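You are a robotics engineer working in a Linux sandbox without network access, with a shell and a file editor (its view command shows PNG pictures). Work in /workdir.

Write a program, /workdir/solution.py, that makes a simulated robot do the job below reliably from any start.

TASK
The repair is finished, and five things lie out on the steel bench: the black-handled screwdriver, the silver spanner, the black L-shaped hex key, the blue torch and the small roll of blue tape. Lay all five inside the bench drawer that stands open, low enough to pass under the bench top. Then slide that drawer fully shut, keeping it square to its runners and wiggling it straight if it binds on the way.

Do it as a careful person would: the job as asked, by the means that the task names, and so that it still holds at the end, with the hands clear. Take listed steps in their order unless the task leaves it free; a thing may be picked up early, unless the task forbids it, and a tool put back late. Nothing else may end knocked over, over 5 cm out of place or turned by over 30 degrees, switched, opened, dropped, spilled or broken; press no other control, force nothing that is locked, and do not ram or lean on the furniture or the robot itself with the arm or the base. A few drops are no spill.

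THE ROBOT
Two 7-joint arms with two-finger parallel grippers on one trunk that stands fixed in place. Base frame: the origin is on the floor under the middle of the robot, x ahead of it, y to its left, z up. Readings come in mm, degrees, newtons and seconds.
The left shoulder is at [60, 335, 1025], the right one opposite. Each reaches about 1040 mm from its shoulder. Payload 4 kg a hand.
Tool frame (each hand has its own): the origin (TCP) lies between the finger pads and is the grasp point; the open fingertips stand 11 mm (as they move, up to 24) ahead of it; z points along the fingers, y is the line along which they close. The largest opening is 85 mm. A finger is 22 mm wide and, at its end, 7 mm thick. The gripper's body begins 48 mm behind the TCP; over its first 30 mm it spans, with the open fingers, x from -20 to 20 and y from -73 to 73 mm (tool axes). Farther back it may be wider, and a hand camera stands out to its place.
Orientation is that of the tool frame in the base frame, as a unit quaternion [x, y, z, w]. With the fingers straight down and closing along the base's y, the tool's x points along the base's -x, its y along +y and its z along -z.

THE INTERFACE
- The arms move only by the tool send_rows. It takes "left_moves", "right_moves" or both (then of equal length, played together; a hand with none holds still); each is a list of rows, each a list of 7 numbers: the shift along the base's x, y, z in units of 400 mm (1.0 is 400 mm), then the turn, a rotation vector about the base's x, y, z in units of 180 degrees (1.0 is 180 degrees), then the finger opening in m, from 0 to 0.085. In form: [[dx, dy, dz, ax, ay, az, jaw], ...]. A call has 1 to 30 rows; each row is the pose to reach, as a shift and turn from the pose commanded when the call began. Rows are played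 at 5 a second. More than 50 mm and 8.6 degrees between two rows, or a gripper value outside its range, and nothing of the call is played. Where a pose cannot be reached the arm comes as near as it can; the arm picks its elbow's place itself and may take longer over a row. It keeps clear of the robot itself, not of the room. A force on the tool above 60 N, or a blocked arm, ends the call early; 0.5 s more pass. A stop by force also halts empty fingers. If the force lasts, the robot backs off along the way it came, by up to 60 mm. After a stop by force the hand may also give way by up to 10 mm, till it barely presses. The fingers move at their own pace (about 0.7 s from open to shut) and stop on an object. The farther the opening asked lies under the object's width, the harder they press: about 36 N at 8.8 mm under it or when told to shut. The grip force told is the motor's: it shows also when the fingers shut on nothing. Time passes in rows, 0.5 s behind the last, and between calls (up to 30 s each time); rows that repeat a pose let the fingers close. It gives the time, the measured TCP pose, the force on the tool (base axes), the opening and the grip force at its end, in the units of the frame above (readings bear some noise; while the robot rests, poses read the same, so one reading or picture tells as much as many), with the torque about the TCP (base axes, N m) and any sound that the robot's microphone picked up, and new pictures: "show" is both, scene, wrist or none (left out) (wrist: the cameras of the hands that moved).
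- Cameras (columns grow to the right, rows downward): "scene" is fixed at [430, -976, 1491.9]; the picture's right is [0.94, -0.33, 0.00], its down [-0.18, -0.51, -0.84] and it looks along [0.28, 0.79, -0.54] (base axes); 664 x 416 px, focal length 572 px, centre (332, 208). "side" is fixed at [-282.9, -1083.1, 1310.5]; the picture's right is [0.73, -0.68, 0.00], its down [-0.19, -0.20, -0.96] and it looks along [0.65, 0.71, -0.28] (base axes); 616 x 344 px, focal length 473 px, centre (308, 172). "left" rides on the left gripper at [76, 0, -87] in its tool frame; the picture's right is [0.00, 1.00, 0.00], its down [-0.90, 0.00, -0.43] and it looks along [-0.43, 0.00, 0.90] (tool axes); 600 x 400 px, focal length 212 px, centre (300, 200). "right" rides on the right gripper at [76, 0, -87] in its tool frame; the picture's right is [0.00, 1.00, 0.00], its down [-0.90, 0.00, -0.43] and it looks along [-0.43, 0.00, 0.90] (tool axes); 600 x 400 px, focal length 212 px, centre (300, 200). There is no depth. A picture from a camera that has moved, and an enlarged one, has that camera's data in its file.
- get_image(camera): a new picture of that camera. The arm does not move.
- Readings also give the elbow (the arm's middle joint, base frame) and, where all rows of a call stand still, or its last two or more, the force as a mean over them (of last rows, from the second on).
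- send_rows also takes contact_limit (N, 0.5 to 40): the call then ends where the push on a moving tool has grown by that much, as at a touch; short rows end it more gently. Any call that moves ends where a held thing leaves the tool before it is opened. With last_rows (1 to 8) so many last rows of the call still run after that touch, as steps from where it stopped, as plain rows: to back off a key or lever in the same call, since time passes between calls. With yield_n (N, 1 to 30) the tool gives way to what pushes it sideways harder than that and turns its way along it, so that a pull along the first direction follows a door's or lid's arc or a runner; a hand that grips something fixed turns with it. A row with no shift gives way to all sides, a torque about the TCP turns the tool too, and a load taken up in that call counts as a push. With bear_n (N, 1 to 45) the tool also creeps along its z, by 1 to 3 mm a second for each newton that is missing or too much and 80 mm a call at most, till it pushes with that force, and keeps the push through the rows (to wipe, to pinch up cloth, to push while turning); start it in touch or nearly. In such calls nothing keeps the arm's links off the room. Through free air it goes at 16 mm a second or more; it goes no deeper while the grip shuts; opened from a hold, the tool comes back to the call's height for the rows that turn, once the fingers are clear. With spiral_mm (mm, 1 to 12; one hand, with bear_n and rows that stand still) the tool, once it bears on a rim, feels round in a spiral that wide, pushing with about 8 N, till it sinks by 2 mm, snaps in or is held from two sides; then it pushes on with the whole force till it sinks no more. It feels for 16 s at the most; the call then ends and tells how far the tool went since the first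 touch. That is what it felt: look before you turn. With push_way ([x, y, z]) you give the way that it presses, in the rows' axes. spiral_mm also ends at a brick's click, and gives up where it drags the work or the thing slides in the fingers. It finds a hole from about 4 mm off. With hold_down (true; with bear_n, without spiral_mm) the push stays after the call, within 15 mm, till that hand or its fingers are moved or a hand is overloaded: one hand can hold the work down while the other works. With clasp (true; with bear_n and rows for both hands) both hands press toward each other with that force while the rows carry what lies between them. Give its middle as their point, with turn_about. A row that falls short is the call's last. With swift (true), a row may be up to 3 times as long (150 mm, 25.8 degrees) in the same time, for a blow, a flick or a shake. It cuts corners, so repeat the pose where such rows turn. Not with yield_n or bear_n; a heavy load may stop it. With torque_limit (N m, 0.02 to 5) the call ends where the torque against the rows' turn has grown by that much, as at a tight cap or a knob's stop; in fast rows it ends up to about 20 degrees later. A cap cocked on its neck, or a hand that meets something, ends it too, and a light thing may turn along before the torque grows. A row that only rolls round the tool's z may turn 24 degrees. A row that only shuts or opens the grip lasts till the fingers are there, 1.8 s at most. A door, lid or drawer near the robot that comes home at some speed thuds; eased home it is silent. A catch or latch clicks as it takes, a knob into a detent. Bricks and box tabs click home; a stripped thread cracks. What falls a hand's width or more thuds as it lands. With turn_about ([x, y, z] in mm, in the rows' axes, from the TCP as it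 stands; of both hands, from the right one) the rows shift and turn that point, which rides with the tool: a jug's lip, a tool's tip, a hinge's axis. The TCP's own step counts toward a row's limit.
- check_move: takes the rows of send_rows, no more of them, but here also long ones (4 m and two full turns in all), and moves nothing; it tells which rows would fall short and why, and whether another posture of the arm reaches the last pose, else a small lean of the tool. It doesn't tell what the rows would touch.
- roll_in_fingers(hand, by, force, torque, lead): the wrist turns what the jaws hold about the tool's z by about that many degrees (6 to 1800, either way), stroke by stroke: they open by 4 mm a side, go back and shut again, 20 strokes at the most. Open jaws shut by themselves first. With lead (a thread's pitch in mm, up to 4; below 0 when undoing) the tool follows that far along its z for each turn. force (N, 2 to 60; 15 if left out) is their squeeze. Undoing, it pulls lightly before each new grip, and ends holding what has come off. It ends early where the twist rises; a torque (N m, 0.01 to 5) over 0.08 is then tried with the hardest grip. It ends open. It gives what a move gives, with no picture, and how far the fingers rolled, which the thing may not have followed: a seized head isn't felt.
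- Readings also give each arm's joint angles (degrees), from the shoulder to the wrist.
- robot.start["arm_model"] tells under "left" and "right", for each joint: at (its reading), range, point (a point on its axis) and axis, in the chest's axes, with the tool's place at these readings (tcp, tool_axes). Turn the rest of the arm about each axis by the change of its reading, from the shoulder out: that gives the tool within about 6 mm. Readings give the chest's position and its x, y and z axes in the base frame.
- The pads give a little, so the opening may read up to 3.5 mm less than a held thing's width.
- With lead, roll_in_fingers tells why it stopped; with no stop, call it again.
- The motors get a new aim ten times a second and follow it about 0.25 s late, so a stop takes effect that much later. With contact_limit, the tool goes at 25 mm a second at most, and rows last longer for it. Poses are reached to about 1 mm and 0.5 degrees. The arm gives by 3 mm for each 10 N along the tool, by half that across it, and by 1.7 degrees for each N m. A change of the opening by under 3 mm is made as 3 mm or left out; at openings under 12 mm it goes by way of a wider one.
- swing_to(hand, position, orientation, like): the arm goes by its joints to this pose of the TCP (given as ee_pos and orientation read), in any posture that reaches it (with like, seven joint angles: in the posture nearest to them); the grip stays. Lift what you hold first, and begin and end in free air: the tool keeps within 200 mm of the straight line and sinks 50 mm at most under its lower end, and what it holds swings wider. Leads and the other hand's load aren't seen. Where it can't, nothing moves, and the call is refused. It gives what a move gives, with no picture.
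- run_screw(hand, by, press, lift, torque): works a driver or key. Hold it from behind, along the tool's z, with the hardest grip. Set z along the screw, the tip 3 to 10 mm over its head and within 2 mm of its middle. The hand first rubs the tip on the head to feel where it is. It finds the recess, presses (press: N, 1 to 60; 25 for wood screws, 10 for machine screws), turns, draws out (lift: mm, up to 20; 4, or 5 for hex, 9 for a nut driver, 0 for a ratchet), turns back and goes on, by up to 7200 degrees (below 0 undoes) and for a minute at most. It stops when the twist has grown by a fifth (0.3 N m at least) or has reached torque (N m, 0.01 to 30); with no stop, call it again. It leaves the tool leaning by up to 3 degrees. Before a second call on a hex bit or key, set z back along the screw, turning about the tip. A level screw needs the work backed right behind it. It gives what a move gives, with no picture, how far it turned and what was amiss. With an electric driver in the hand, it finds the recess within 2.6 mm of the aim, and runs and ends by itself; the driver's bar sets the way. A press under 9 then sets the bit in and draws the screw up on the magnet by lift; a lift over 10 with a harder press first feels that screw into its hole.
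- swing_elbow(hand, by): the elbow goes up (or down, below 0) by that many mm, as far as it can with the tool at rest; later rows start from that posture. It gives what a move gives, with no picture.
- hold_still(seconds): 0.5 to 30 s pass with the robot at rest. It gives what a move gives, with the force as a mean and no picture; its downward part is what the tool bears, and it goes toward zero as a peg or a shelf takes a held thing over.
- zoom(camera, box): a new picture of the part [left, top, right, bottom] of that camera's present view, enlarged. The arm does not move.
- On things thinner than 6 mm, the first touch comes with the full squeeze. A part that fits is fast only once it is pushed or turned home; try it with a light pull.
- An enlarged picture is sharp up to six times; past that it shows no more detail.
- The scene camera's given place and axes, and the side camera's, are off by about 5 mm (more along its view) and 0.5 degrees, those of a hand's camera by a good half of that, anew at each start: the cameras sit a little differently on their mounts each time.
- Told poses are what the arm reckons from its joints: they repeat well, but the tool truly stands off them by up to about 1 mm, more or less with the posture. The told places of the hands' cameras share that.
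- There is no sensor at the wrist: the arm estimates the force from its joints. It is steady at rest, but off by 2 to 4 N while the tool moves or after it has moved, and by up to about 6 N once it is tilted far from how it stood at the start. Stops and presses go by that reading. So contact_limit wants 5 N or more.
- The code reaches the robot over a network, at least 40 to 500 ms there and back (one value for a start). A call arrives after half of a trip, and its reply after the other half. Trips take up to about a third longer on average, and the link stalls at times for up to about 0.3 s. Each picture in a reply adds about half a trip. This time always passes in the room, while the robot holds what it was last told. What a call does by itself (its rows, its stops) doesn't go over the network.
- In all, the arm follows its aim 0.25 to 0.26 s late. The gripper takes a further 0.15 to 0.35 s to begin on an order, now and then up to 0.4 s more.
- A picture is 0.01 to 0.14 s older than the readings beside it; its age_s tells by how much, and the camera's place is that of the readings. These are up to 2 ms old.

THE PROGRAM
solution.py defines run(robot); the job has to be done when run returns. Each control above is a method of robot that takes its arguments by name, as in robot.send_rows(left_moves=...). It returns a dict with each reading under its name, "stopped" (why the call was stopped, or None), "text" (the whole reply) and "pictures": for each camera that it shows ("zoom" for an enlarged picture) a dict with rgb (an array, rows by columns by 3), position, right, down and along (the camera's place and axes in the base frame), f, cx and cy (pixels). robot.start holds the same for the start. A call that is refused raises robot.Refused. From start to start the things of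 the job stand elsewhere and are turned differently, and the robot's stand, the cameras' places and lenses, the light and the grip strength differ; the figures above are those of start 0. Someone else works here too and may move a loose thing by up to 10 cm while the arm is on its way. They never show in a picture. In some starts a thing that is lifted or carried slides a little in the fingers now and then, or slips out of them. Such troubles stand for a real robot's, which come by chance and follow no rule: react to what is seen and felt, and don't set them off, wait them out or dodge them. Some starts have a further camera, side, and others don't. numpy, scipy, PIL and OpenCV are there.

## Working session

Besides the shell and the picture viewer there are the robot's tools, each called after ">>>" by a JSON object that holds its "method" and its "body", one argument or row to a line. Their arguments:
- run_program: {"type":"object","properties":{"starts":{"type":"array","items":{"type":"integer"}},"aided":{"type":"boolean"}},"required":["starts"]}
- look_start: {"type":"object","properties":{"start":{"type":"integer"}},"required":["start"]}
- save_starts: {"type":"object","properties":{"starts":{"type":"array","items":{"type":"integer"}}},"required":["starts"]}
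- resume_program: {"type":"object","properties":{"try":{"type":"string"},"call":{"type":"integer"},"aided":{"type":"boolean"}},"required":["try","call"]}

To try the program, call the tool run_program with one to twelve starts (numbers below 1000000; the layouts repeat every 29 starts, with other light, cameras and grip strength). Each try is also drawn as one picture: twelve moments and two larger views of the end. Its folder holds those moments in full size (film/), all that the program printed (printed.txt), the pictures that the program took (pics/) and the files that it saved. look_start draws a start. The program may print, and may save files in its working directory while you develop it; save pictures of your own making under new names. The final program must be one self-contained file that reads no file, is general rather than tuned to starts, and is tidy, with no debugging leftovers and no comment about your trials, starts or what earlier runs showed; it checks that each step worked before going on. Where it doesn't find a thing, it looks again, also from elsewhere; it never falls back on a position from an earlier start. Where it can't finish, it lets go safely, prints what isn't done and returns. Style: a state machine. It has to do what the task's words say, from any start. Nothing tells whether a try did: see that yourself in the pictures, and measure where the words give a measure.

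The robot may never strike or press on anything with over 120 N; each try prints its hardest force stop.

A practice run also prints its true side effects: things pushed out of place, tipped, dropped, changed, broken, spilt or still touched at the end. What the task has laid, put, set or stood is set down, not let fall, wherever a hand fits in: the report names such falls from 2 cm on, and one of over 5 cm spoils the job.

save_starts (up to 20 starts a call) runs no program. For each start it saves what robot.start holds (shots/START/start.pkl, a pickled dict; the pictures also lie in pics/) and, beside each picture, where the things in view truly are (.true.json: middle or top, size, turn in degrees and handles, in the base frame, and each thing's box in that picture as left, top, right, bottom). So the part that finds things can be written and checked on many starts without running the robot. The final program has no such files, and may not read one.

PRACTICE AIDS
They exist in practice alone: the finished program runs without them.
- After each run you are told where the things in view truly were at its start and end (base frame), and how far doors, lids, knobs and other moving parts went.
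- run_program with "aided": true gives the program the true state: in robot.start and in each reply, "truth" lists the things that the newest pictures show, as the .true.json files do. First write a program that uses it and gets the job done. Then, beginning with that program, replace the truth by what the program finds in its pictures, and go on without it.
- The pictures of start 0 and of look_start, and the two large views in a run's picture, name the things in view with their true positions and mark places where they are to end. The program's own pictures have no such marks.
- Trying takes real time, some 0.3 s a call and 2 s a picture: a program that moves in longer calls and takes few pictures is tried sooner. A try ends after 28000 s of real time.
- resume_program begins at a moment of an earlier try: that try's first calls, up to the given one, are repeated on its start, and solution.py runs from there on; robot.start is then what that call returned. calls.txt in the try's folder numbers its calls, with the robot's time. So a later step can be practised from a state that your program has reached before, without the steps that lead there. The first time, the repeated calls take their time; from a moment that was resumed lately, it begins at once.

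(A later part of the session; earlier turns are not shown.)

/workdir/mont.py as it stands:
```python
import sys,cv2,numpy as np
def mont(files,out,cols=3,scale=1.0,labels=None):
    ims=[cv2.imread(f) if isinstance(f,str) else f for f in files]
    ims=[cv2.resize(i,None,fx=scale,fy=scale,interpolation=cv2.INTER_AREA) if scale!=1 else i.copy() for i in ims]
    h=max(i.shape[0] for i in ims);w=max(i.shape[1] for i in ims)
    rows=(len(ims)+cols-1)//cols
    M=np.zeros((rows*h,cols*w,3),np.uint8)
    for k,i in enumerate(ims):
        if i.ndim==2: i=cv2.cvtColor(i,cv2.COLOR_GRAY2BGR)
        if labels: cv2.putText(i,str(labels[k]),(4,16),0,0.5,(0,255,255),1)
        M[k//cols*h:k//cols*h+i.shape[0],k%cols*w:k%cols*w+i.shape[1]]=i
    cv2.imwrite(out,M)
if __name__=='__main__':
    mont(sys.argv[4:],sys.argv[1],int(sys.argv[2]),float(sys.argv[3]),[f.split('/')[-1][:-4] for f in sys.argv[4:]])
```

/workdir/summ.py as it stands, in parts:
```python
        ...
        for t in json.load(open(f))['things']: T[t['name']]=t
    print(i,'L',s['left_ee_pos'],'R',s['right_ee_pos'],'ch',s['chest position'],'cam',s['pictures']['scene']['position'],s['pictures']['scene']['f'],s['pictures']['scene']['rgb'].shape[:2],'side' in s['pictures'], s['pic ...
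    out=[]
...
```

View /workdir/v/a.png

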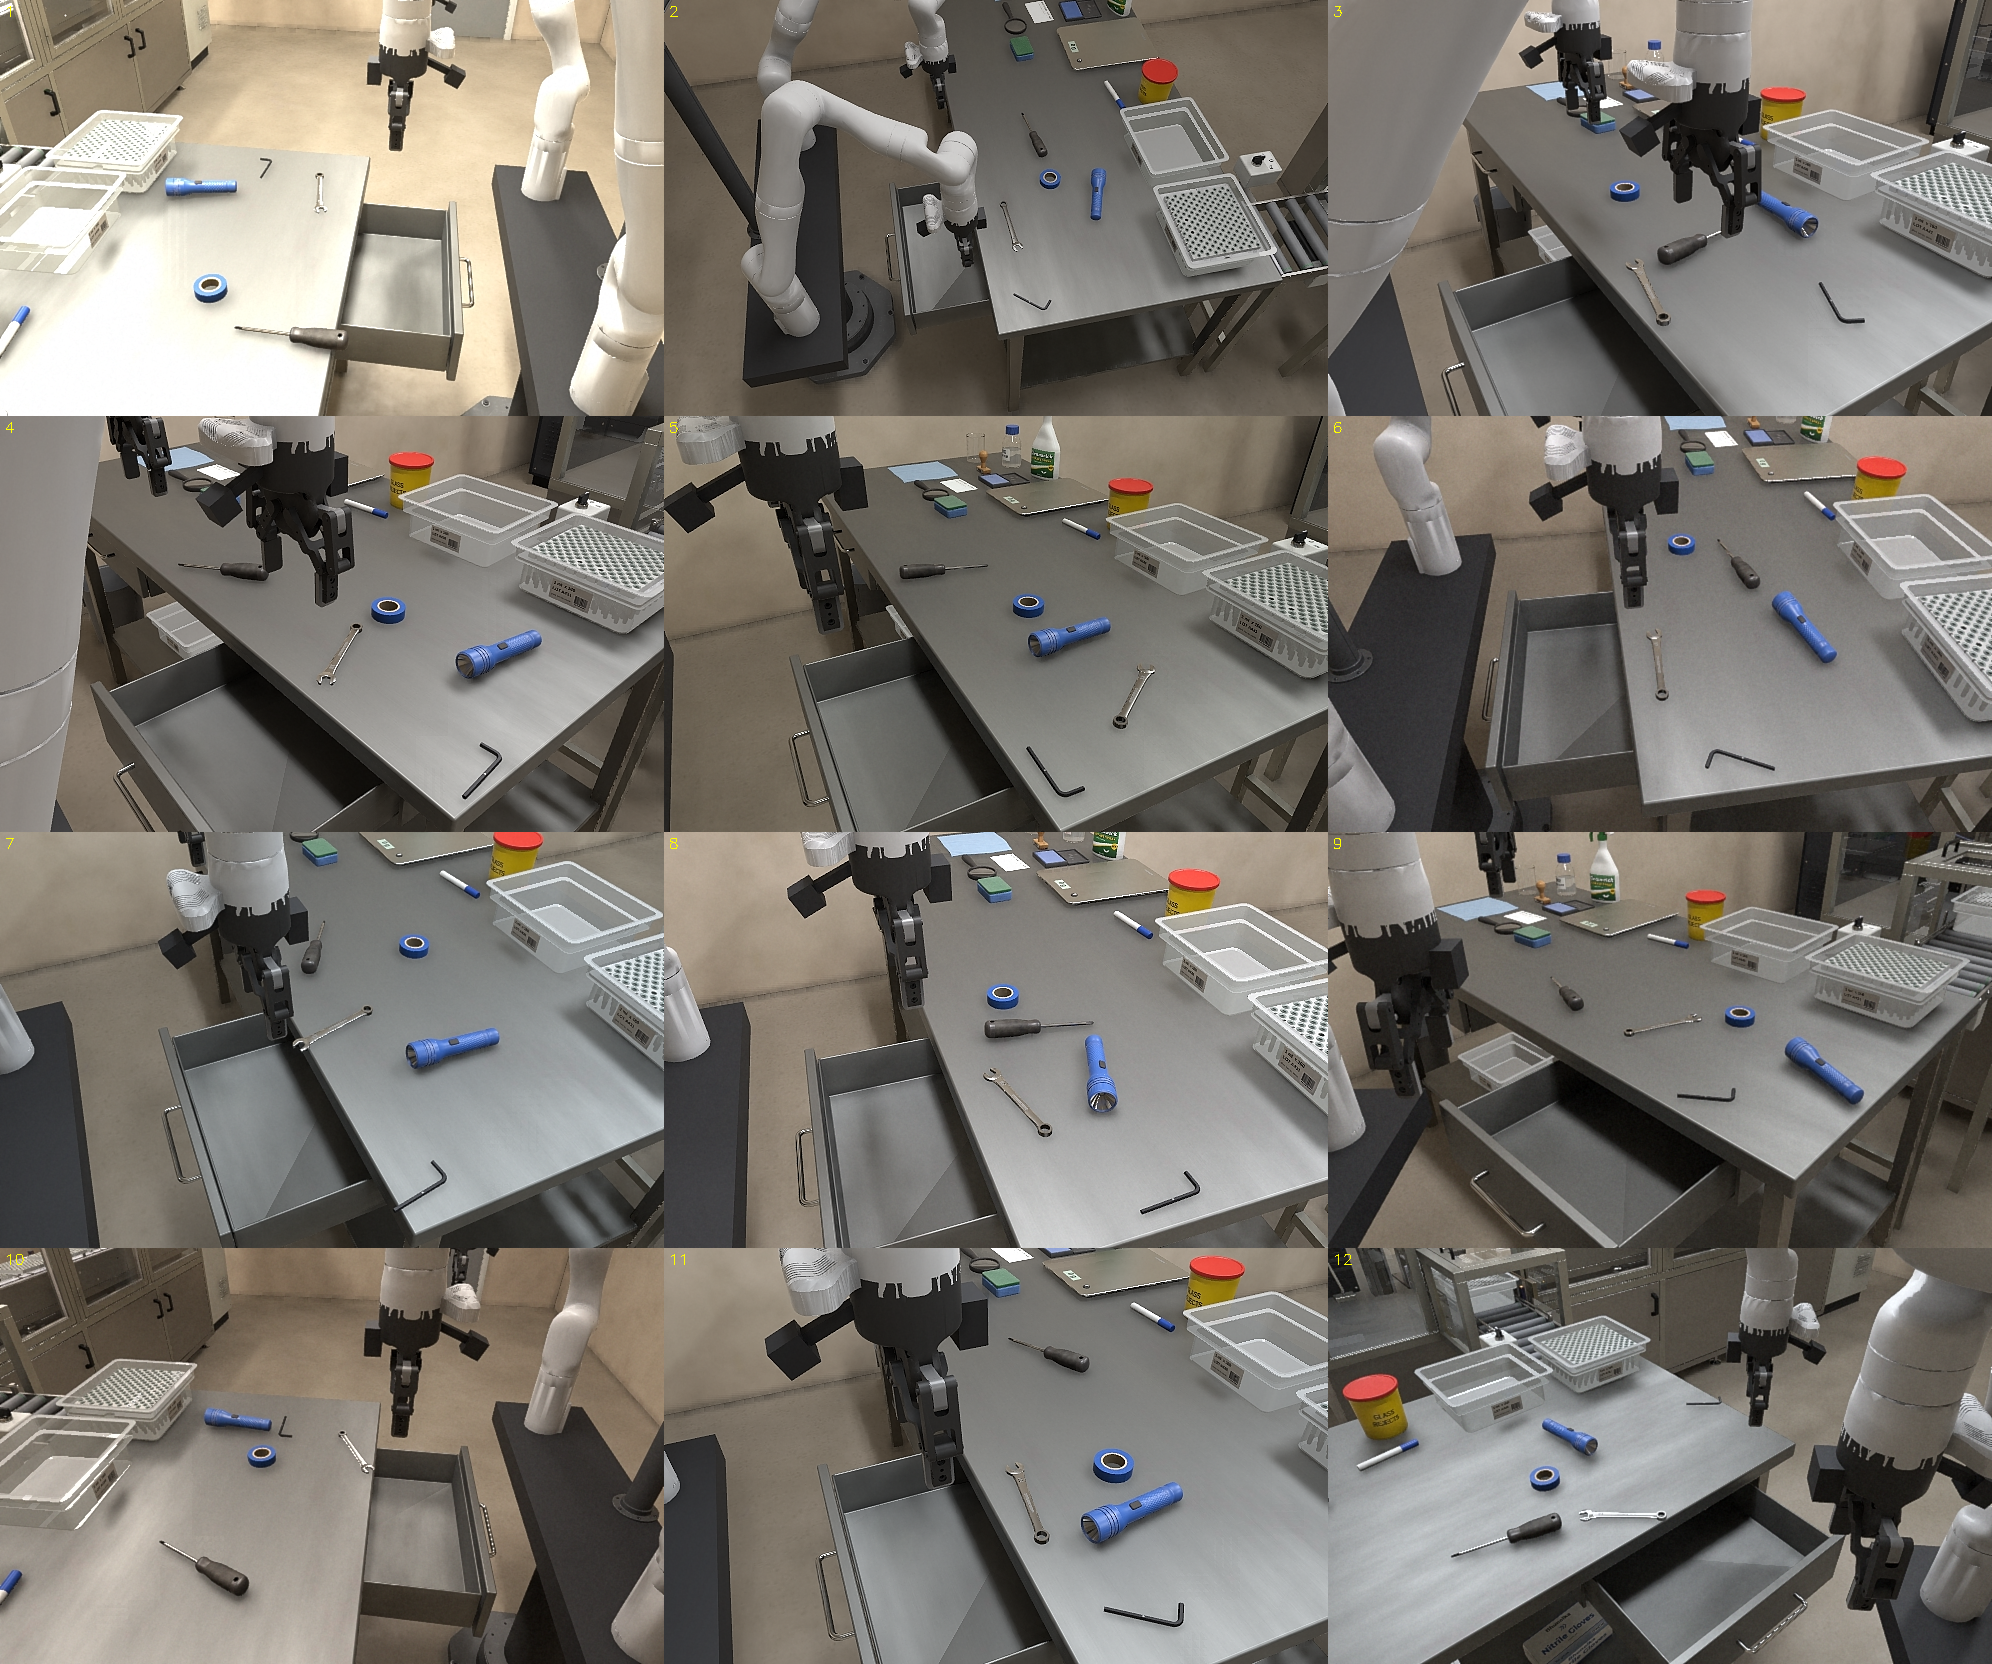

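View /workdir/v/b.png

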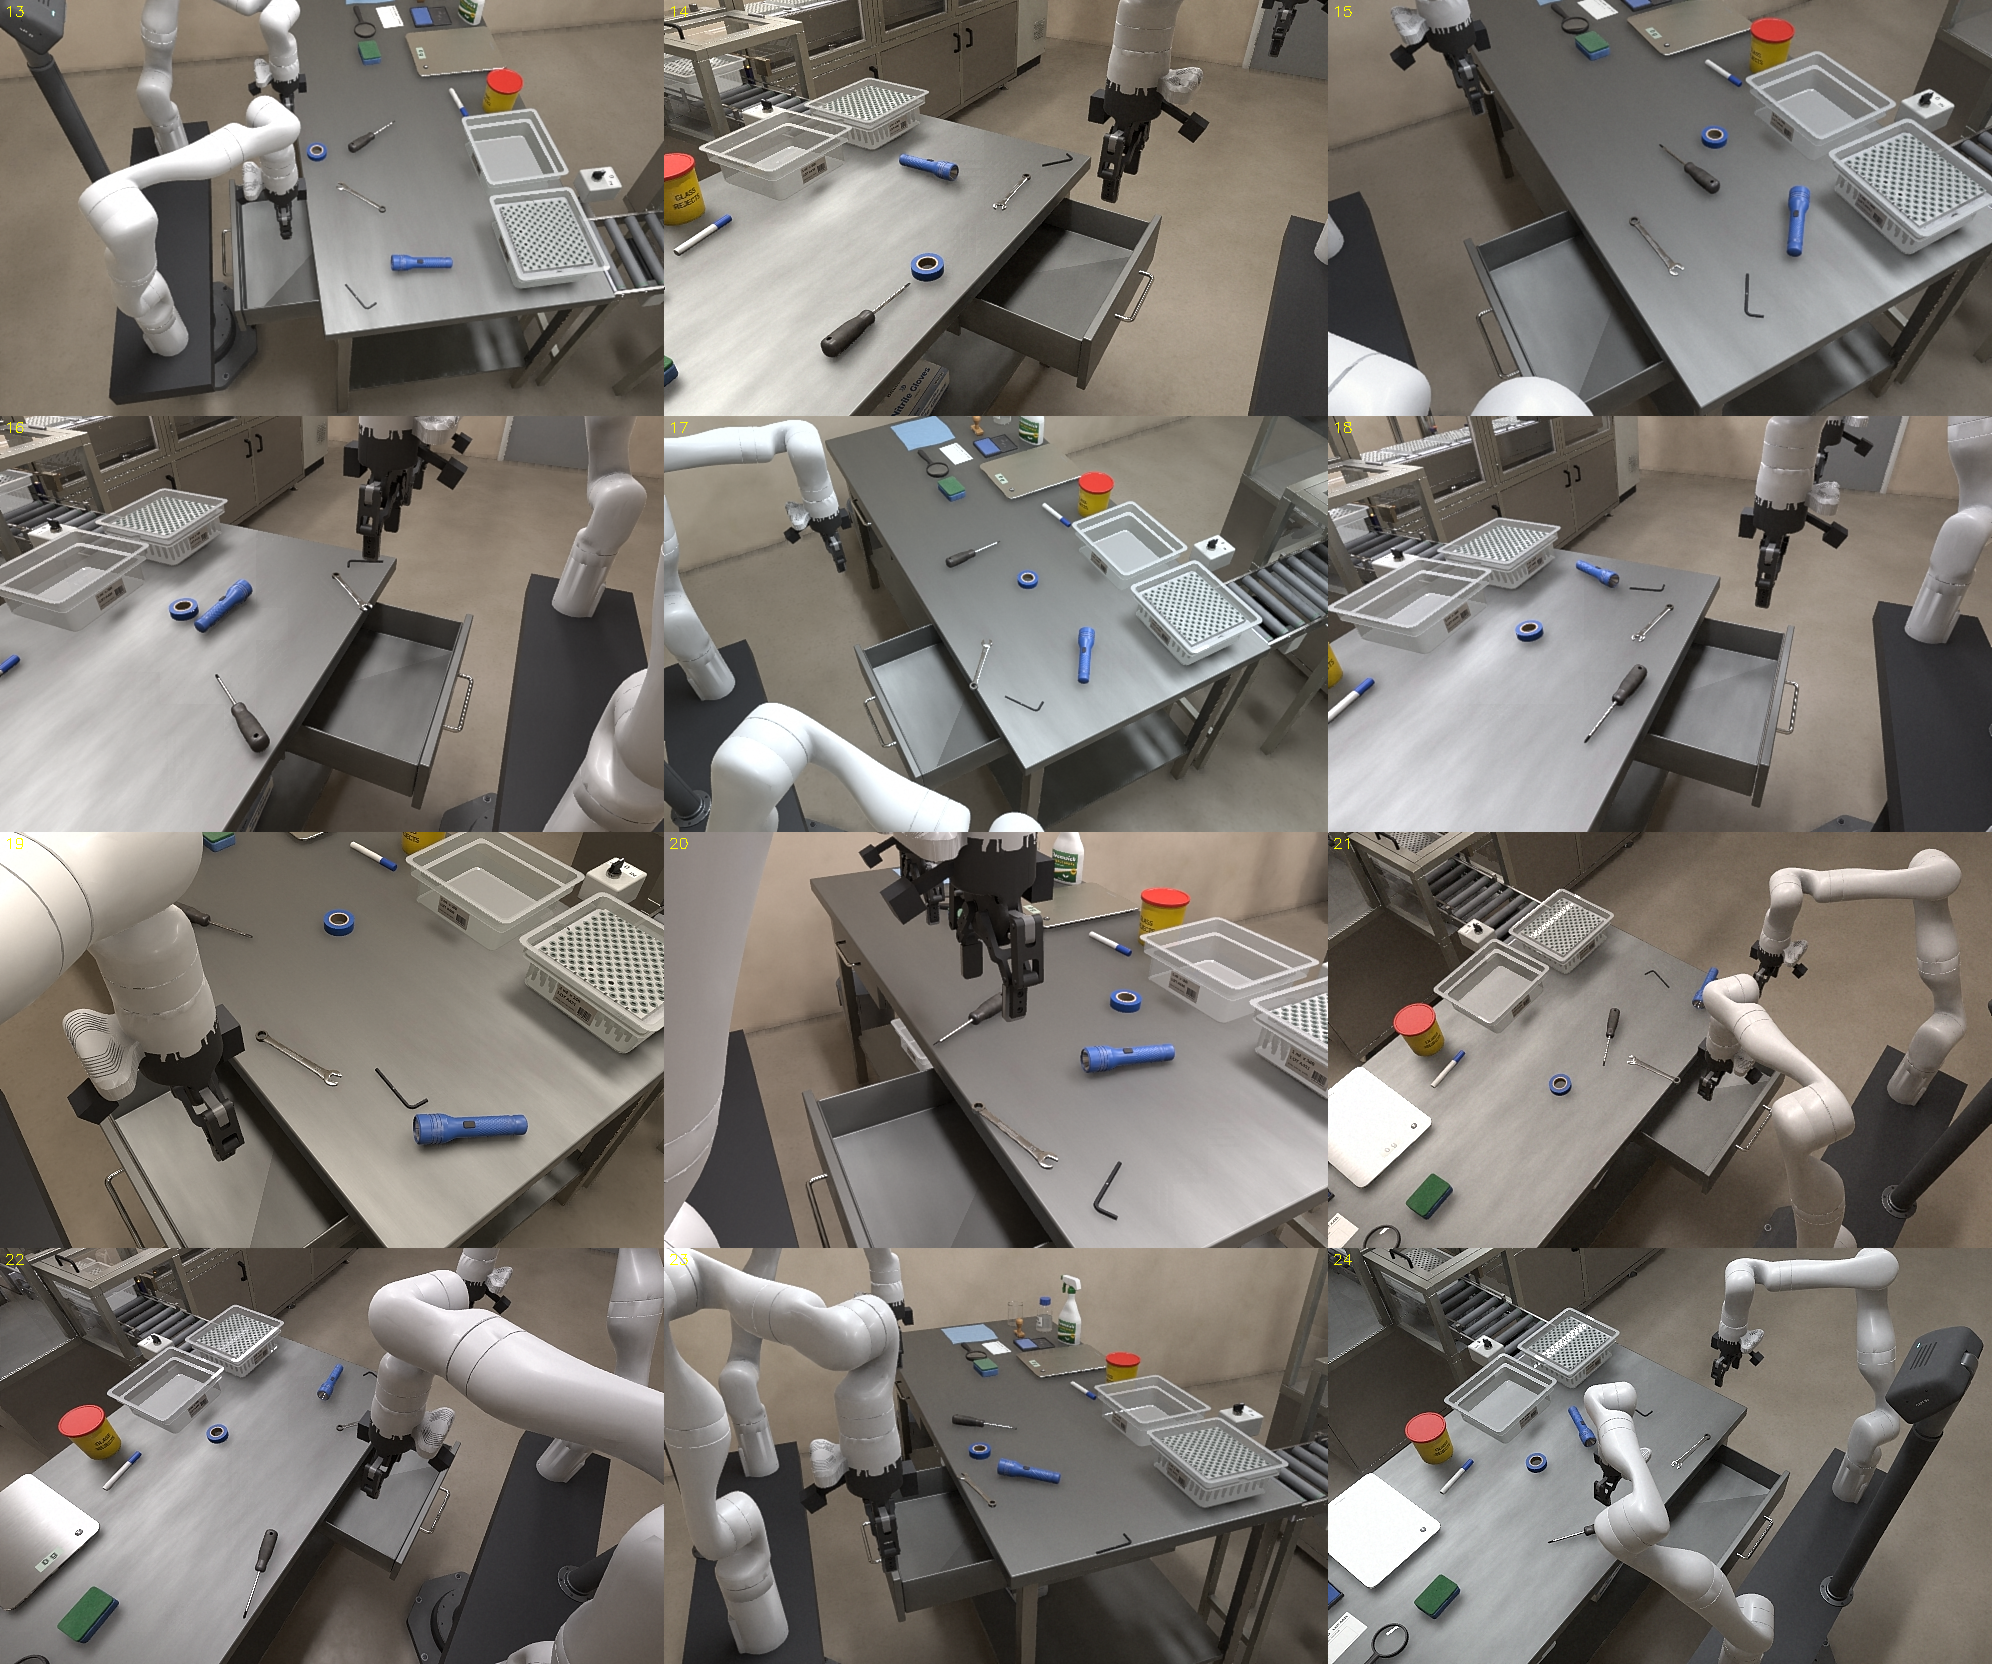

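```bash
cd /workdir; cat > dev.py <<'E'
import pickle,json,glob,numpy as np,cv2
def load(i):
    s=pickle.load(open(f'shots/{i}/start.pkl','rb'))
    T={}
    for f in glob.glob(f'shots/{i}/pics/*.true.json'):
        for t in json.load(open(f))['things']: T[t['name']]=t
    return s,T
def frame(T):
    t=T['inside of the right bench drawer']
    a=np.radians(t['yaw']+90)
    return np.array(t['top'][:2]),a
def proj(p,P):
    d=np.asarray(P,float)-p['position']
    z=d@p['along']
    return np.stack([p['cx']+p['f']*(d@p['right'])/z,p['cy']+p['f']*(d@p['down'])/z],-1),z
def ortho(p,o,a,ur,vr,z,res):
    u=np.arange(ur[1],ur[0],-res);v=np.arange(vr[1],vr[0],-res)
    U,V=np.meshgrid(u,v,indexing='ij')
    P=np.stack([o[0]+U*np.cos(a)-V*np.sin(a),o[1]+U*np.sin(a)+V*np.cos(a),np.full_like(U,z,dtype=float)],-1)
    q,zz=proj(p,P)
    q=(q-0.5).astype(np.float32)
    im=cv2.remap(p['rgb'],q[...,0],q[...,1],cv2.INTER_LINEAR)
    h,w=p['rgb'].shape[:2]
    ok=(zz>0)&(q[...,0]>0)&(q[...,0]<w-1)&(q[...,1]>0)&(q[...,1]<h-1)
    return im,ok
E
cat > t1.py <<'E'
from dev import *
ims=[];pts=[]
for i in range(40):
    s,T=load(i);o,a=frame(T)
    im,ok=ortho(s['pictures']['scene'],o,a,(-350,850),(-550,1000),800,1.5)
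    im=im.astype(np.float32);im[~ok]=np.nan;ims.append(im)
    R=np.array([[np.cos(a),np.sin(a)],[-np.sin(a),np.cos(a)]])
    for n,t in T.items():
        if 'drawer' not in n and i<29: pts.append((n,R@(np.array(t['centre'][:2])-o)))
M=np.nan_to_num(np.nanmedian(ims,0)).astype(np.uint8)[...,::-1].copy()
for u in range(-300,851,100):
    y=int((850-u)/1.5);cv2.line(M,(0,y),(12,y),(0,255,255));cv2.putText(M,str(u),(14,y+4),0,.4,(0,255,255))
for v in range(-500,1001,100):
    x=int((1000-v)/1.5);cv2.line(M,(x,0),(x,12),(0,255,255));cv2.putText(M,str(v),(x-12,24),0,.4,(0,255,255))
for n,p in pts:
    cv2.putText(M,n[0],(int((1000-p[1])/1.5)-3,int((850-p[0])/1.5)+3),0,.4,(0,0,255))
cv2.imwrite('v/a.png',M)
for k in 'chist':
    P=np.array([p for n,p in pts if n[0]==k]);print(k,P.min(0).round(),P.max(0).round())
E
python3 t1.py 2>&1 | grep -v Warn
```

```text
c [35. 34.] [265. 437.]
h [  27. -332.] [281. -97.]
i [ 45. -37.] [407. 281.]
s [  17. -259.] [233. 189.]
t [ 100. -282.] [374.  60.]
```

View /workdir/v/a.png

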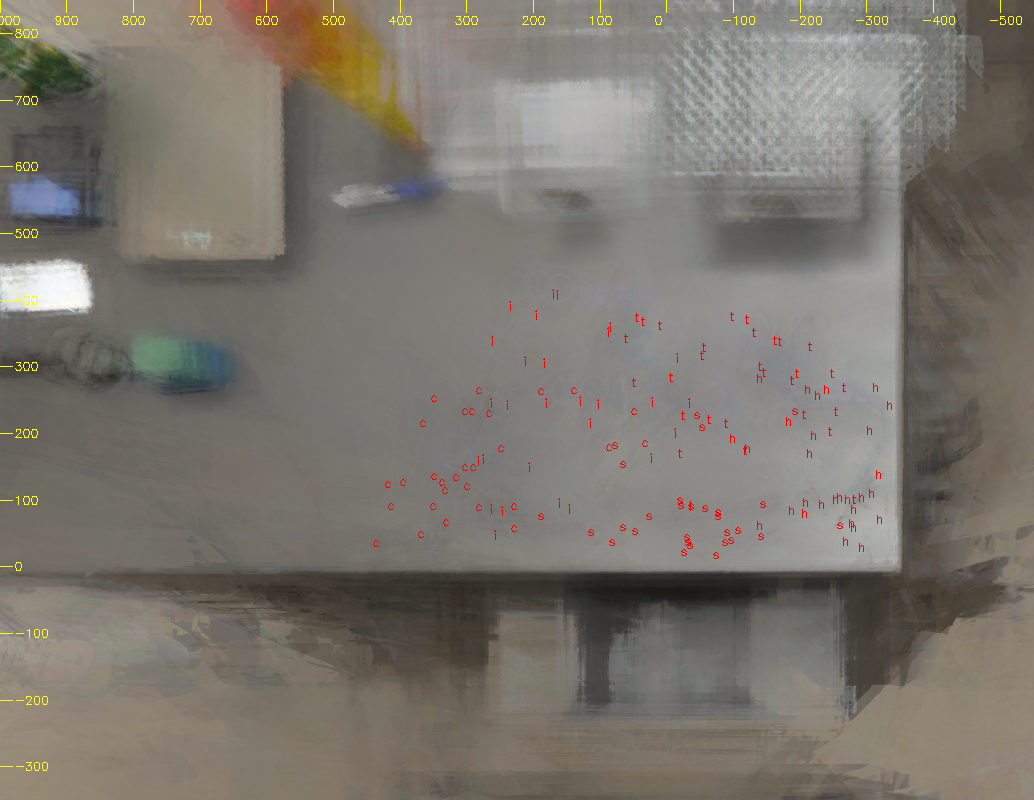

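```bash
cd /workdir; cat > xlib.py <<'E'
import numpy as np, pickle
from scipy.spatial.transform import Rotation as Rot
def down(yaw,pitch=0,roll=0):
    """yaw: direction in which the camera looks (tool -x), deg; pitch: fingers lean toward that direction"""
    R0=np.diag([-1.,1,-1])
    return Rot.from_euler('z',yaw,degrees=True).as_matrix()@Rot.from_euler('x',roll,degrees=True).as_matrix()@Rot.from_euler('y',-pitch,degrees=True).as_matrix()@R0
class X:
    def __init__(s,robot):
        s.r=robot;s.st=robot.start;s.jaw={h:min(85,robot.start[h+'_width']) for h in('left','right')};s.n=0
    def pose(s,h): return np.array(s.st[h+'_ee_pos']),Rot.from_quat(s.st[h+'_orientation']).as_matrix()
    def move(s,h,p=None,R=None,jaw=None,step=40,astep=7,hold=0,**kw):
        if jaw is not None: s.jaw[h]=jaw
        while True:
            p0,R0=s.pose(h)
            d=np.zeros(3) if p is None else np.array(p,float)-p0
            w=np.zeros(3) if R is None else Rot.from_matrix(R@R0.T).as_rotvec(degrees=True)
            n=int(max(1,np.ceil(np.linalg.norm(d)/step),np.ceil(np.linalg.norm(w)/astep)))
            ks=(list(range(1,n+1))+[n]*hold)[:30]
            rows=[[*(d*k/n/400),*(w*k/n/180),s.jaw[h]/1000] for k in ks]
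            s.st=s.r.send_rows(**{h+'_moves':[[float(x) for x in r] for r in rows]},**kw)
            if n<=30 or s.st['stopped']: return s.st
    def rep(s,h,tag=''):
        t=s.st;print(tag,round(t['time_s'],1),t[h+'_ee_pos'],'F',t[h+'_ft_force'],'T',t[h+'_torque'],'w',t[h+'_width'],t[h+'_grip_force'],'q',t[h+'_joint angles'],t['stopped'])
    def pic(s,c,name,box=None):
        r=s.r.get_image(camera=c) if box is None else s.r.zoom(camera=c,box=box)
        p=r['pictures'][c if box is None else 'zoom']
        pickle.dump((p,r.get('truth'),{k:v for k,v in s.st.items() if k not in('pictures','arm_model')}),open(name+'.pkl','wb'));return r
E
cat > solution.py <<'E'
import sys,os
sys.path.insert(0,'/workdir')
from xlib import *
def run(robot):
    print(os.getcwd(),[a for a in dir(robot) if not a.startswith('__')])
    x=X(robot)
    print(robot.start['truth'])
    x.move('left',[400,450,1100])
    h='right'
    x.move(h,[560,-48,1100],down(0));x.rep(h);print(x.st['text'])
    r=x.pic(h,'a0');print(r.keys(),r['text'])
    r=x.pic(h,'a1',[150,100,450,300]);print({k:(v if k!='rgb' else v.shape) for k,v in r['pictures']['zoom'].items()})
    r=x.pic(h,'a2',[0,0,600,400]);print({k:(v if k!='rgb' else v.shape) for k,v in r['pictures']['zoom'].items()})
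    x.move(h,[500,-48,900],down(0));x.rep(h)
    x.pic(h,'a3')
    x.move(h,[330,-48,800],down(0,25));x.rep(h)
    x.pic(h,'a4')
    x.move(h,[480,-380,850],down(90,25));x.rep(h)
    x.pic(h,'a5')
    x.pic('side','a6',[200,40,460,200])
    x.pic('scene','a7',[150,200,450,416])
    print(robot.check_move(right_moves=[[1.5,0.5,0,0,0,0,0.08]])['text'])
    print(robot.check_move(right_moves=[[0.1,0.5,0,0,0,0,0.08]]))
E
```

```text
(no output)
```

>>> {"method": "run_program", "body": {
  "starts": [0],
  "aided": true
}}

```text
start 0: the program ran to its end; ended at 21 s after 15 calls; force stops 0; side effects: none; picture: runs/003_start0/film.png
truly, at the start (base frame, mm): hex key middle [772.0, -339.0, 803.0], turned 117.0 degrees; inside of the right bench drawer top [670.0, -48.0, 639.0], turned -90.0 degrees; cross screwdriver middle [900.0, 219.0, 815.0], turned -82.0 degrees; spanner middle [707.0, 35.0, 804.0], turned -60.0 degrees; insulating tape middle [752.0, 197.0, 809.0], turned 30.0 degrees; torch middle [969.0, -189.0, 822.0], turned 165.0 degrees; right bench drawer middle [568.0, -48.0, 673.0], slid to 260.0 (shut 0.0, open 340.0)
truly, at the end (base frame, mm): hex key middle [772.0, -339.0, 803.0], turned 117.0 degrees; inside of the right bench drawer top [670.0, -48.0, 639.0], turned -90.0 degrees; cross screwdriver middle [900.0, 219.0, 815.0], turned -82.0 degrees; spanner middle [707.0, 35.0, 804.0], turned -60.0 degrees; insulating tape middle [752.0, 197.0, 809.0], turned 30.0 degrees; torch middle [969.0, -189.0, 822.0], turned 165.0 degrees; right bench drawer middle [568.0, -48.0, 673.0], slid to 260.0 (shut 0.0, open 340.0)
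truly, parts that move: right bench drawer slides from 0 (shut) to 340 (open) mm: 260 at the start, 260 to 260 on the way, 260 at the end
chest position: [0.0, -0.1, 1024.6]
chest axes: [[1.0, 0.0, 0.0], [0.0, 1.0, 0.0], [0.0, 0.0, 1.0]]
dict_keys(['stopped', 'text', 'taken', 'truth', 'pictures']) taken
{'position': array([ 470.4,  -74. , 1186.4]), 'right': array([-0.002 ,  1.    ,  0.0011]), 'down': array([0.9003, 0.0013, 0.4351]), 'along': array([ 0.4351,  0.0019, -0.9003]), 'f': 423.8, 'cx': 300.0, 'cy': 200.0, 'age_s': 0.045, 'rgb': (400, 600, 3)}
{'position': array([ 470.4,  -74. , 1186.5]), 'right': array([-0.002 ,  1.    ,  0.0011]), 'down': array([0.9003, 0.0013, 0.4351]), 'along': array([ 0.4351,  0.002 , -0.9003]), 'f': 211.9, 'cx': 300.0, 'cy': 200.0, 'age_s': 0.042, 'rgb': (400, 600, 3)}
 11.2 [499.9, -48.3, 900.5] F [0.4, 0.8, 0.3] T [-0.03, 0.12, 0.04] w 85.1 0.1 q [71.2, 65.7, 92.4, 85.0, -65.9, 94.2, -165.1] None
 14.4 [355.9, -48.7, 814.9] F [0.9, 2.1, 0.2] T [-0.09, 0.05, -0.1] w 85.1 0.0 q [99.4, 101.4, 123.3, 128.0, -88.3, 103.8, -155.1] None
 18.9 [480.0, -380.1, 850.4] F [0.0, 1.1, -0.7] T [0.0, -0.13, 0.13] w 85.1 0.0 q [19.4, 60.9, 79.1, 103.9, -68.5, 98.1, -11.7] None
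right hand would fall short: row 1 (row 1: joint 4 at its end (1 is at the shoulder); short by 311.0 mm and 0.0 degrees; no clear posture reaches the last pose from here)
{'stopped': None, 'text': 'every row is in reach', 'every row is in reach': '', 'truth': [{'name': 'hex key', 'centre': [772.0, -339.0, 803.0], 'size': [95.0, 36.0, 6.0], 'yaw': 117.0, 'tilt': 0, 'foot_top_z': [800.0, 806.0], 'handles': [[789.0, -341.0, 803.0]]}, {'name': 'inside of the right bench drawer', 'top': [670.0, -48.0, 639.0], 'size': [420.0, 420.0], 'yaw': -90.0}, {'name': 'cross screwdriver', 'centre': [900.0, 219.0, 815.0], 'size': [204.0, 34.0, 31.0], 'yaw': -82.0, 'tilt': 0, 'foot_top_z': [800.0, 831.0], 'handles': [[892.0, 275.0, 815.0]]}, {'name': 'spanner', 'centre': [707.0, 35.0, 804.0], 'size': [174.0, 30.0, 9.0], 'yaw': -60.0, 'tilt': 1, 'foot_top_z': [798.0, 809.0], 'handles': [[707.0, 34.0, 804.0]]}, {'name': 'insulating tape', 'centre': [752.0, 197.0, 809.0], 'size': [62.0, 62.0, 19.0], 'yaw': 30.0, 'tilt': 0, 'foot_top_z': [800.0, 819.0]}, {'name': 'torch', 'centre': [969.0, -189.0, 822.0], 'size': [167.0, 44.0, 44.0], 'yaw': 165.0, 'tilt': 0, 'foot_top_z': [800.0, 844.0], 'handles': [[992.0, -194.0, 818.0]]}, {'name': 'right bench drawer', 'centre': [568.0, -48.0, 673.0], 'handles': [[398.0, -48.0, 690.0]], 'moves': 'slides', 'axis': [-1.0, 0.0, 0.0], 'now': 260.0, 'shut_open': [0.0, 340.0]}], 'pictures': {}}
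```

```bash
cd /workdir; ls runs/003_start0 runs/003_start0/pics; cat runs/003_start0/calls.txt | cut -c1-250; sed -n '1p;3,9p' runs/003_start0/printed.txt | cut -c1-600; cd runs/003_start0; python3 ../../mont.py ../../v/a.png 3 1 pics/*.png
```

```text
runs/003_start0:
a0.pkl
a1.pkl
a2.pkl
a3.pkl
a4.pkl
a5.pkl
a6.pkl
a7.pkl
calls.txt
film
film.png
pics
printed.txt
solution.py

runs/003_start0/pics:
000_left.json
000_left.png
000_right.json
000_right.png
000_scene.json
000_scene.png
000_side.json
000_side.png
004_right.json
004_right.png
005_zoom.json
005_zoom.png
006_zoom.json
006_zoom.png
008_right.json
008_right.png
011_right.json
011_right.png
013_right.json
013_right.png
014_zoom.json
014_zoom.png
016_zoom.json
016_zoom.png
1 2.6 s send_rows
2 7.9 s send_rows
3 8.2 s get_image
4 8.6 s zoom
5 9.0 s zoom
6 11.2 s send_rows
7 11.4 s get_image
8 14.4 s send_rows
9 14.6 s get_image
10 18.9 s send_rows
11 19.1 s get_image
12 19.5 s zoom
13 19.9 s zoom
14 20.3 s check_move
15 20.6 s check_move
/workdir/runs/003_start0 ['Refused', '_answer', '_n', 'start']
 7.9 [547.1, -73.5, 1098.8] F [0.2, 0.0, -0.9] T [0.1, -0.07, 0.03] w 85.1 0.0 q [55.5, 53.8, 98.4, 50.9, -64.3, 117.4, -175.3] None
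time_s: 7.9
left_ee_pos: [400.1, 450.0, 1100.3]
left_orientation: [0.0, 1.0, -0.001, 0.001]
left_ft_force: [-1.0, 0.2, -0.2]
left_torque: [-0.01, 0.04, -0.09]
left_width: 85.1
```

View /workdir/v/a.png

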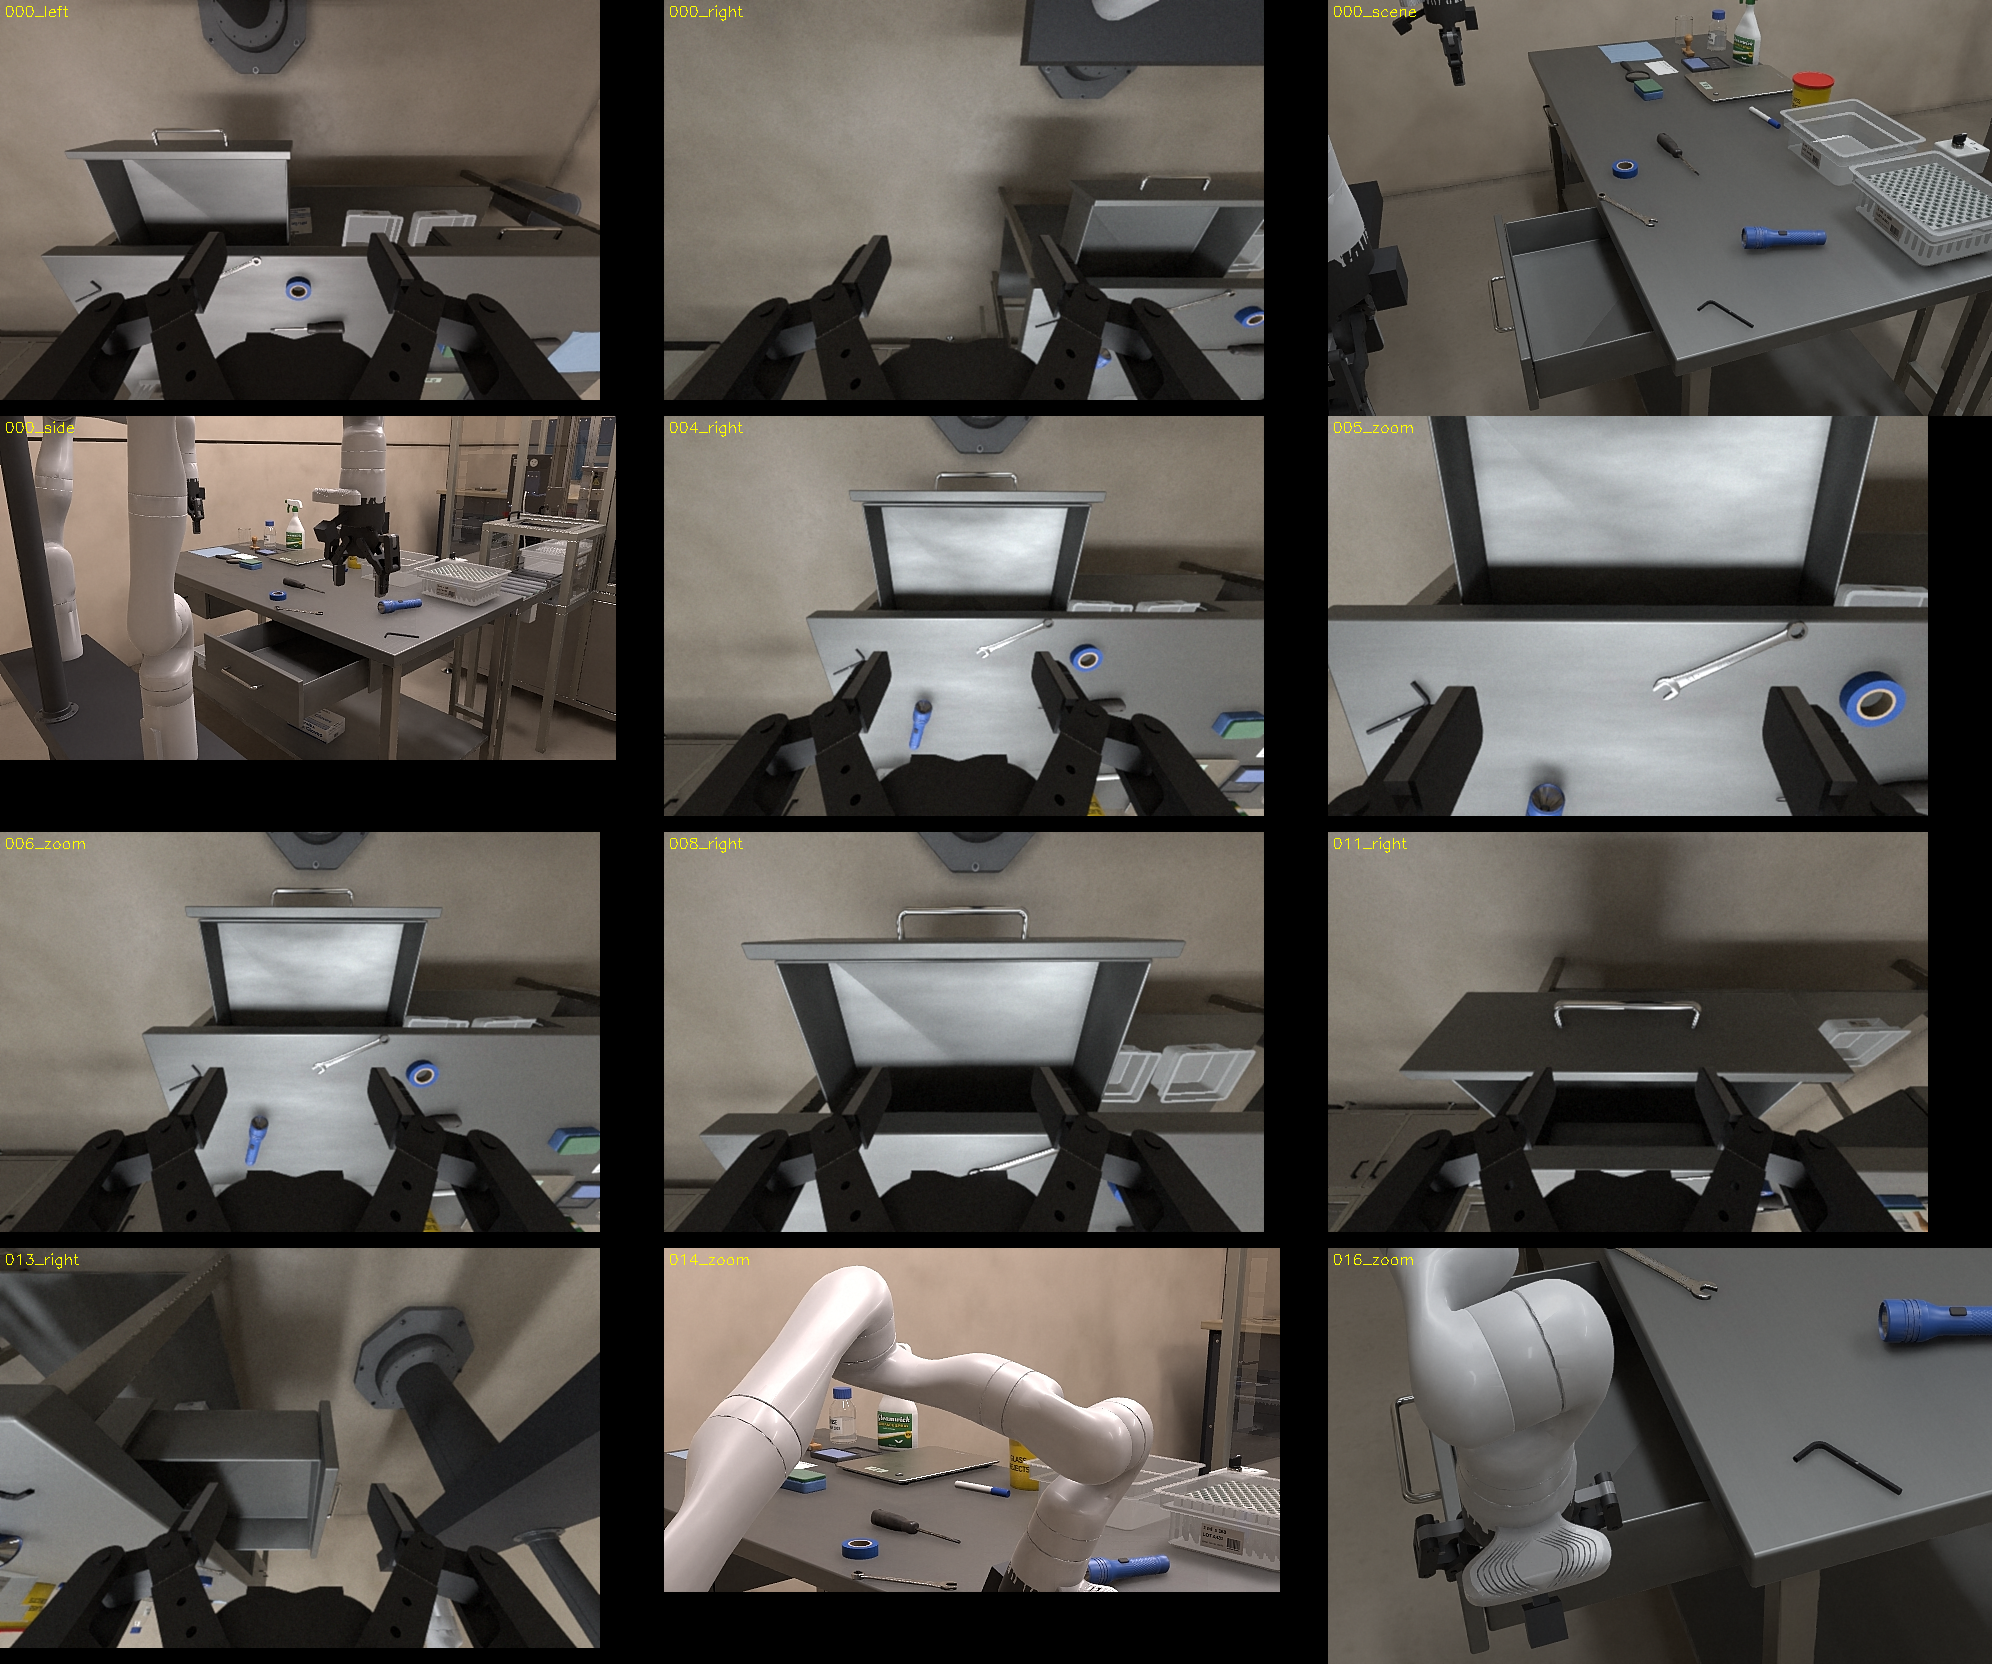

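```bash
cd /workdir; cat >> xlib.py <<'E'

class Kin:
    def __init__(s,start,h):
        m=start['arm_model'][h];c=np.array(start['chest position']);A=np.array(start['chest axes']).T
        s.q0=np.radians(m['at']);s.lim=np.radians(m['range'])
        s.pt=np.array(m['point'])@A.T+c;s.ax=np.array(m['axis'])@A.T;s.ax/=np.linalg.norm(s.ax,axis=1)[:,None]
        s.tcp=A@np.array(m['tcp'])+c;s.R=A@np.array(m['tool_axes']).T
    def fk(s,q):
        R=np.eye(3);t=np.zeros(3);P=[];Ax=[]
        for i in range(7):
            P.append(R@s.pt[i]+t);Ax.append(R@s.ax[i])
            r=Rot.from_rotvec(s.ax[i]*(q[i]-s.q0[i])).as_matrix()
            t=t+R@(s.pt[i]-r@s.pt[i]);R=R@r
        return R@s.tcp+t,R@s.R,np.array(P),np.array(Ax)
    def ik(s,p,R,q=None):
        if q is None:
            best=None
            for q7 in(-2,0,2):
                az=np.arctan2(p[1]-s.pt[0,1],p[0]-s.pt[0,0])
                r=s.ik(p,R,np.array([az*s.ax[0,2],.6,0,1.6,0,.9,q7]))
                c=r[1]+np.abs(r[0][[2,4]]).sum()
                if best is None or c<best[0]: best=(c,r)
            return best[1]
        q=q.copy()
        for it in range(60):
            pp,RR,P,Ax=s.fk(q)
            e=np.r_[p-pp,300*Rot.from_matrix(R@RR.T).as_rotvec()]
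            J=np.vstack([np.cross(Ax,pp-P).T,300*Ax.T])
            Ji=J.T@np.linalg.inv(J@J.T+100*np.eye(6))
            z=np.zeros(7);z[2]=-.5*q[2]
            d=Ji@e+(z-Ji@J@z if it<45 else 0)
            q=np.clip(q+d*min(1,.4/max(1e-9,np.abs(d).max())),s.lim[:,0]+.03,s.lim[:,1]-.03)
        return q,np.linalg.norm(e)
def swing(x,h,p,R):
    k=Kin(x.r.start,h);q,e=k.ik(np.array(p,float),R)
    print('ik',np.degrees(q).round(),round(e,1))
    x.st=x.r.swing_to(hand=h,position=[float(a) for a in p],orientation=[float(a) for a in Rot.from_matrix(R).as_quat()],like=[float(a) for a in np.degrees(q)])
    x.rep(h,'swung')
def drawer(st):
    return [t for t in st['truth'] if t['name']=='right bench drawer'][0]
E
python3 - <<'E'
from xlib import *
import pickle
s=pickle.load(open('shots/0/start.pkl','rb'))
for h in('left','right'):
    k=Kin(s,h);p,R,P,A=k.fk(np.zeros(7));print(h,p.round(1),R.round(2).tolist());print(P.round(1).tolist());print(A.round(2).tolist())
k=Kin(s,'right')
for n in '0345':
    _,_,st=pickle.load(open(f'runs/003_start0/a{n}.pkl','rb'))
    print(k.fk(np.radians(st['right_joint angles']))[0].round(1),st['right_ee_pos'])
for y in (0,90,180,270):
    q,e=k.ik(np.array([443,-48,740.]),down(y));print(y,np.degrees(q).round(),e)
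E
cat > solution.py <<'E'
import sys,os
sys.path.insert(0,'/workdir')
from xlib import *
def run(robot):
    x=X(robot)
    T={t['name']:t for t in robot.start['truth']}
    o=np.array(T['inside of the right bench drawer']['top']);o[2]=0
    off={670:0,570:-170}.get(int(o[0]),0)
    x.move('left',[400,500,1100])
    h='right'
    swing(x,h,o+[-227,off,950],down(90))
    x.move(h,o+[-225,off,800],down(90),jaw=55);x.rep(h)
    x.pic(h,'a0')
    x.move(h,o+[-225,off,738],down(90),contact_limit=10,hold=2);x.rep(h)
    x.move(h,jaw=0,hold=6);x.rep(h)
    p,R=x.pose(h)
    for a in (2,4,0,-2,-4,0):
        x.move(h,p,down(90+a),hold=3);x.rep(h,f'yaw{a}')
    for a in (3,0,-3,0):
        x.move(h,p+[0,a,0],down(90),hold=3);x.rep(h,f'y{a}')
    for k in range(1,13):
        x.move(h,p+[10*k,0,0],down(90),step=5,hold=2,contact_limit=35);x.rep(h,f'{k} {drawer(x.st)["now"]}')
    x.pic('scene','a1')
    x.move(h,jaw=55,hold=3)
    x.move(h,x.pose(h)[0]+[0,0,100])
E
```

```text
left [  60.3  328.5 2069.3] [[-1.0, -0.0, 0.0], [0.0, -1.0, -0.0], [0.0, -0.0, 1.0]]
[[60.1, 329.9, 896.2], [60.0, 335.3, 1024.6], [60.1, 341.6, 1235.0], [60.1, 335.3, 1445.4], [60.1, 328.9, 1653.8], [60.1, 328.7, 1759.8], [60.2, 328.5, 1927.3]]
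[[0.0, 0.0, -1.0], [0.0, 1.0, 0.0], [0.0, 0.0, 1.0], [0.0, 1.0, -0.0], [0.0, -0.0, 1.0], [0.0, 1.0, 0.0], [0.0, -0.0, 1.0]]
right [  60.  -328.7 2069.2] [[-1.0, -0.0, -0.0], [0.0, -1.0, 0.0], [-0.0, 0.0, 1.0]]
[[59.9, -330.1, 896.2], [59.9, -335.5, 1024.6], [59.9, -341.8, 1235.0], [60.0, -335.5, 1445.3], [60.0, -329.1, 1653.7], [59.9, -328.9, 1759.7], [60.0, -328.8, 1927.2]]
[[0.0, 0.0, 1.0], [0.0, 1.0, 0.0], [0.0, 0.0, -1.0], [0.0, 1.0, 0.0], [0.0, 0.0, -1.0], [0.0, 1.0, 0.0], [0.0, -0.0, -1.0]]
[ 546.6  -74.1 1099.3] [547.1, -73.5, 1098.8]
[499.6 -48.5 899.9] [499.9, -48.3, 900.5]
[355.7 -49.3 814.7] [355.9, -48.7, 814.9]
[ 480.3 -380.6  850.1] [480.0, -380.1, 850.4]
0 [ 36.  47.  -0. 101.   0.  33. 144.] 2.7628636344686795e-13
90 [  36.   47.    0.  101.   -0.   33. -126.] 3.8535747817021715e-13
180 [ 36.  47.   0. 101.  -0.  33. -36.] 1.8540861755311206e-13
270 [ 36.  47.  -0. 101.   0.  33.  54.] 5.290633212606681e-13
```

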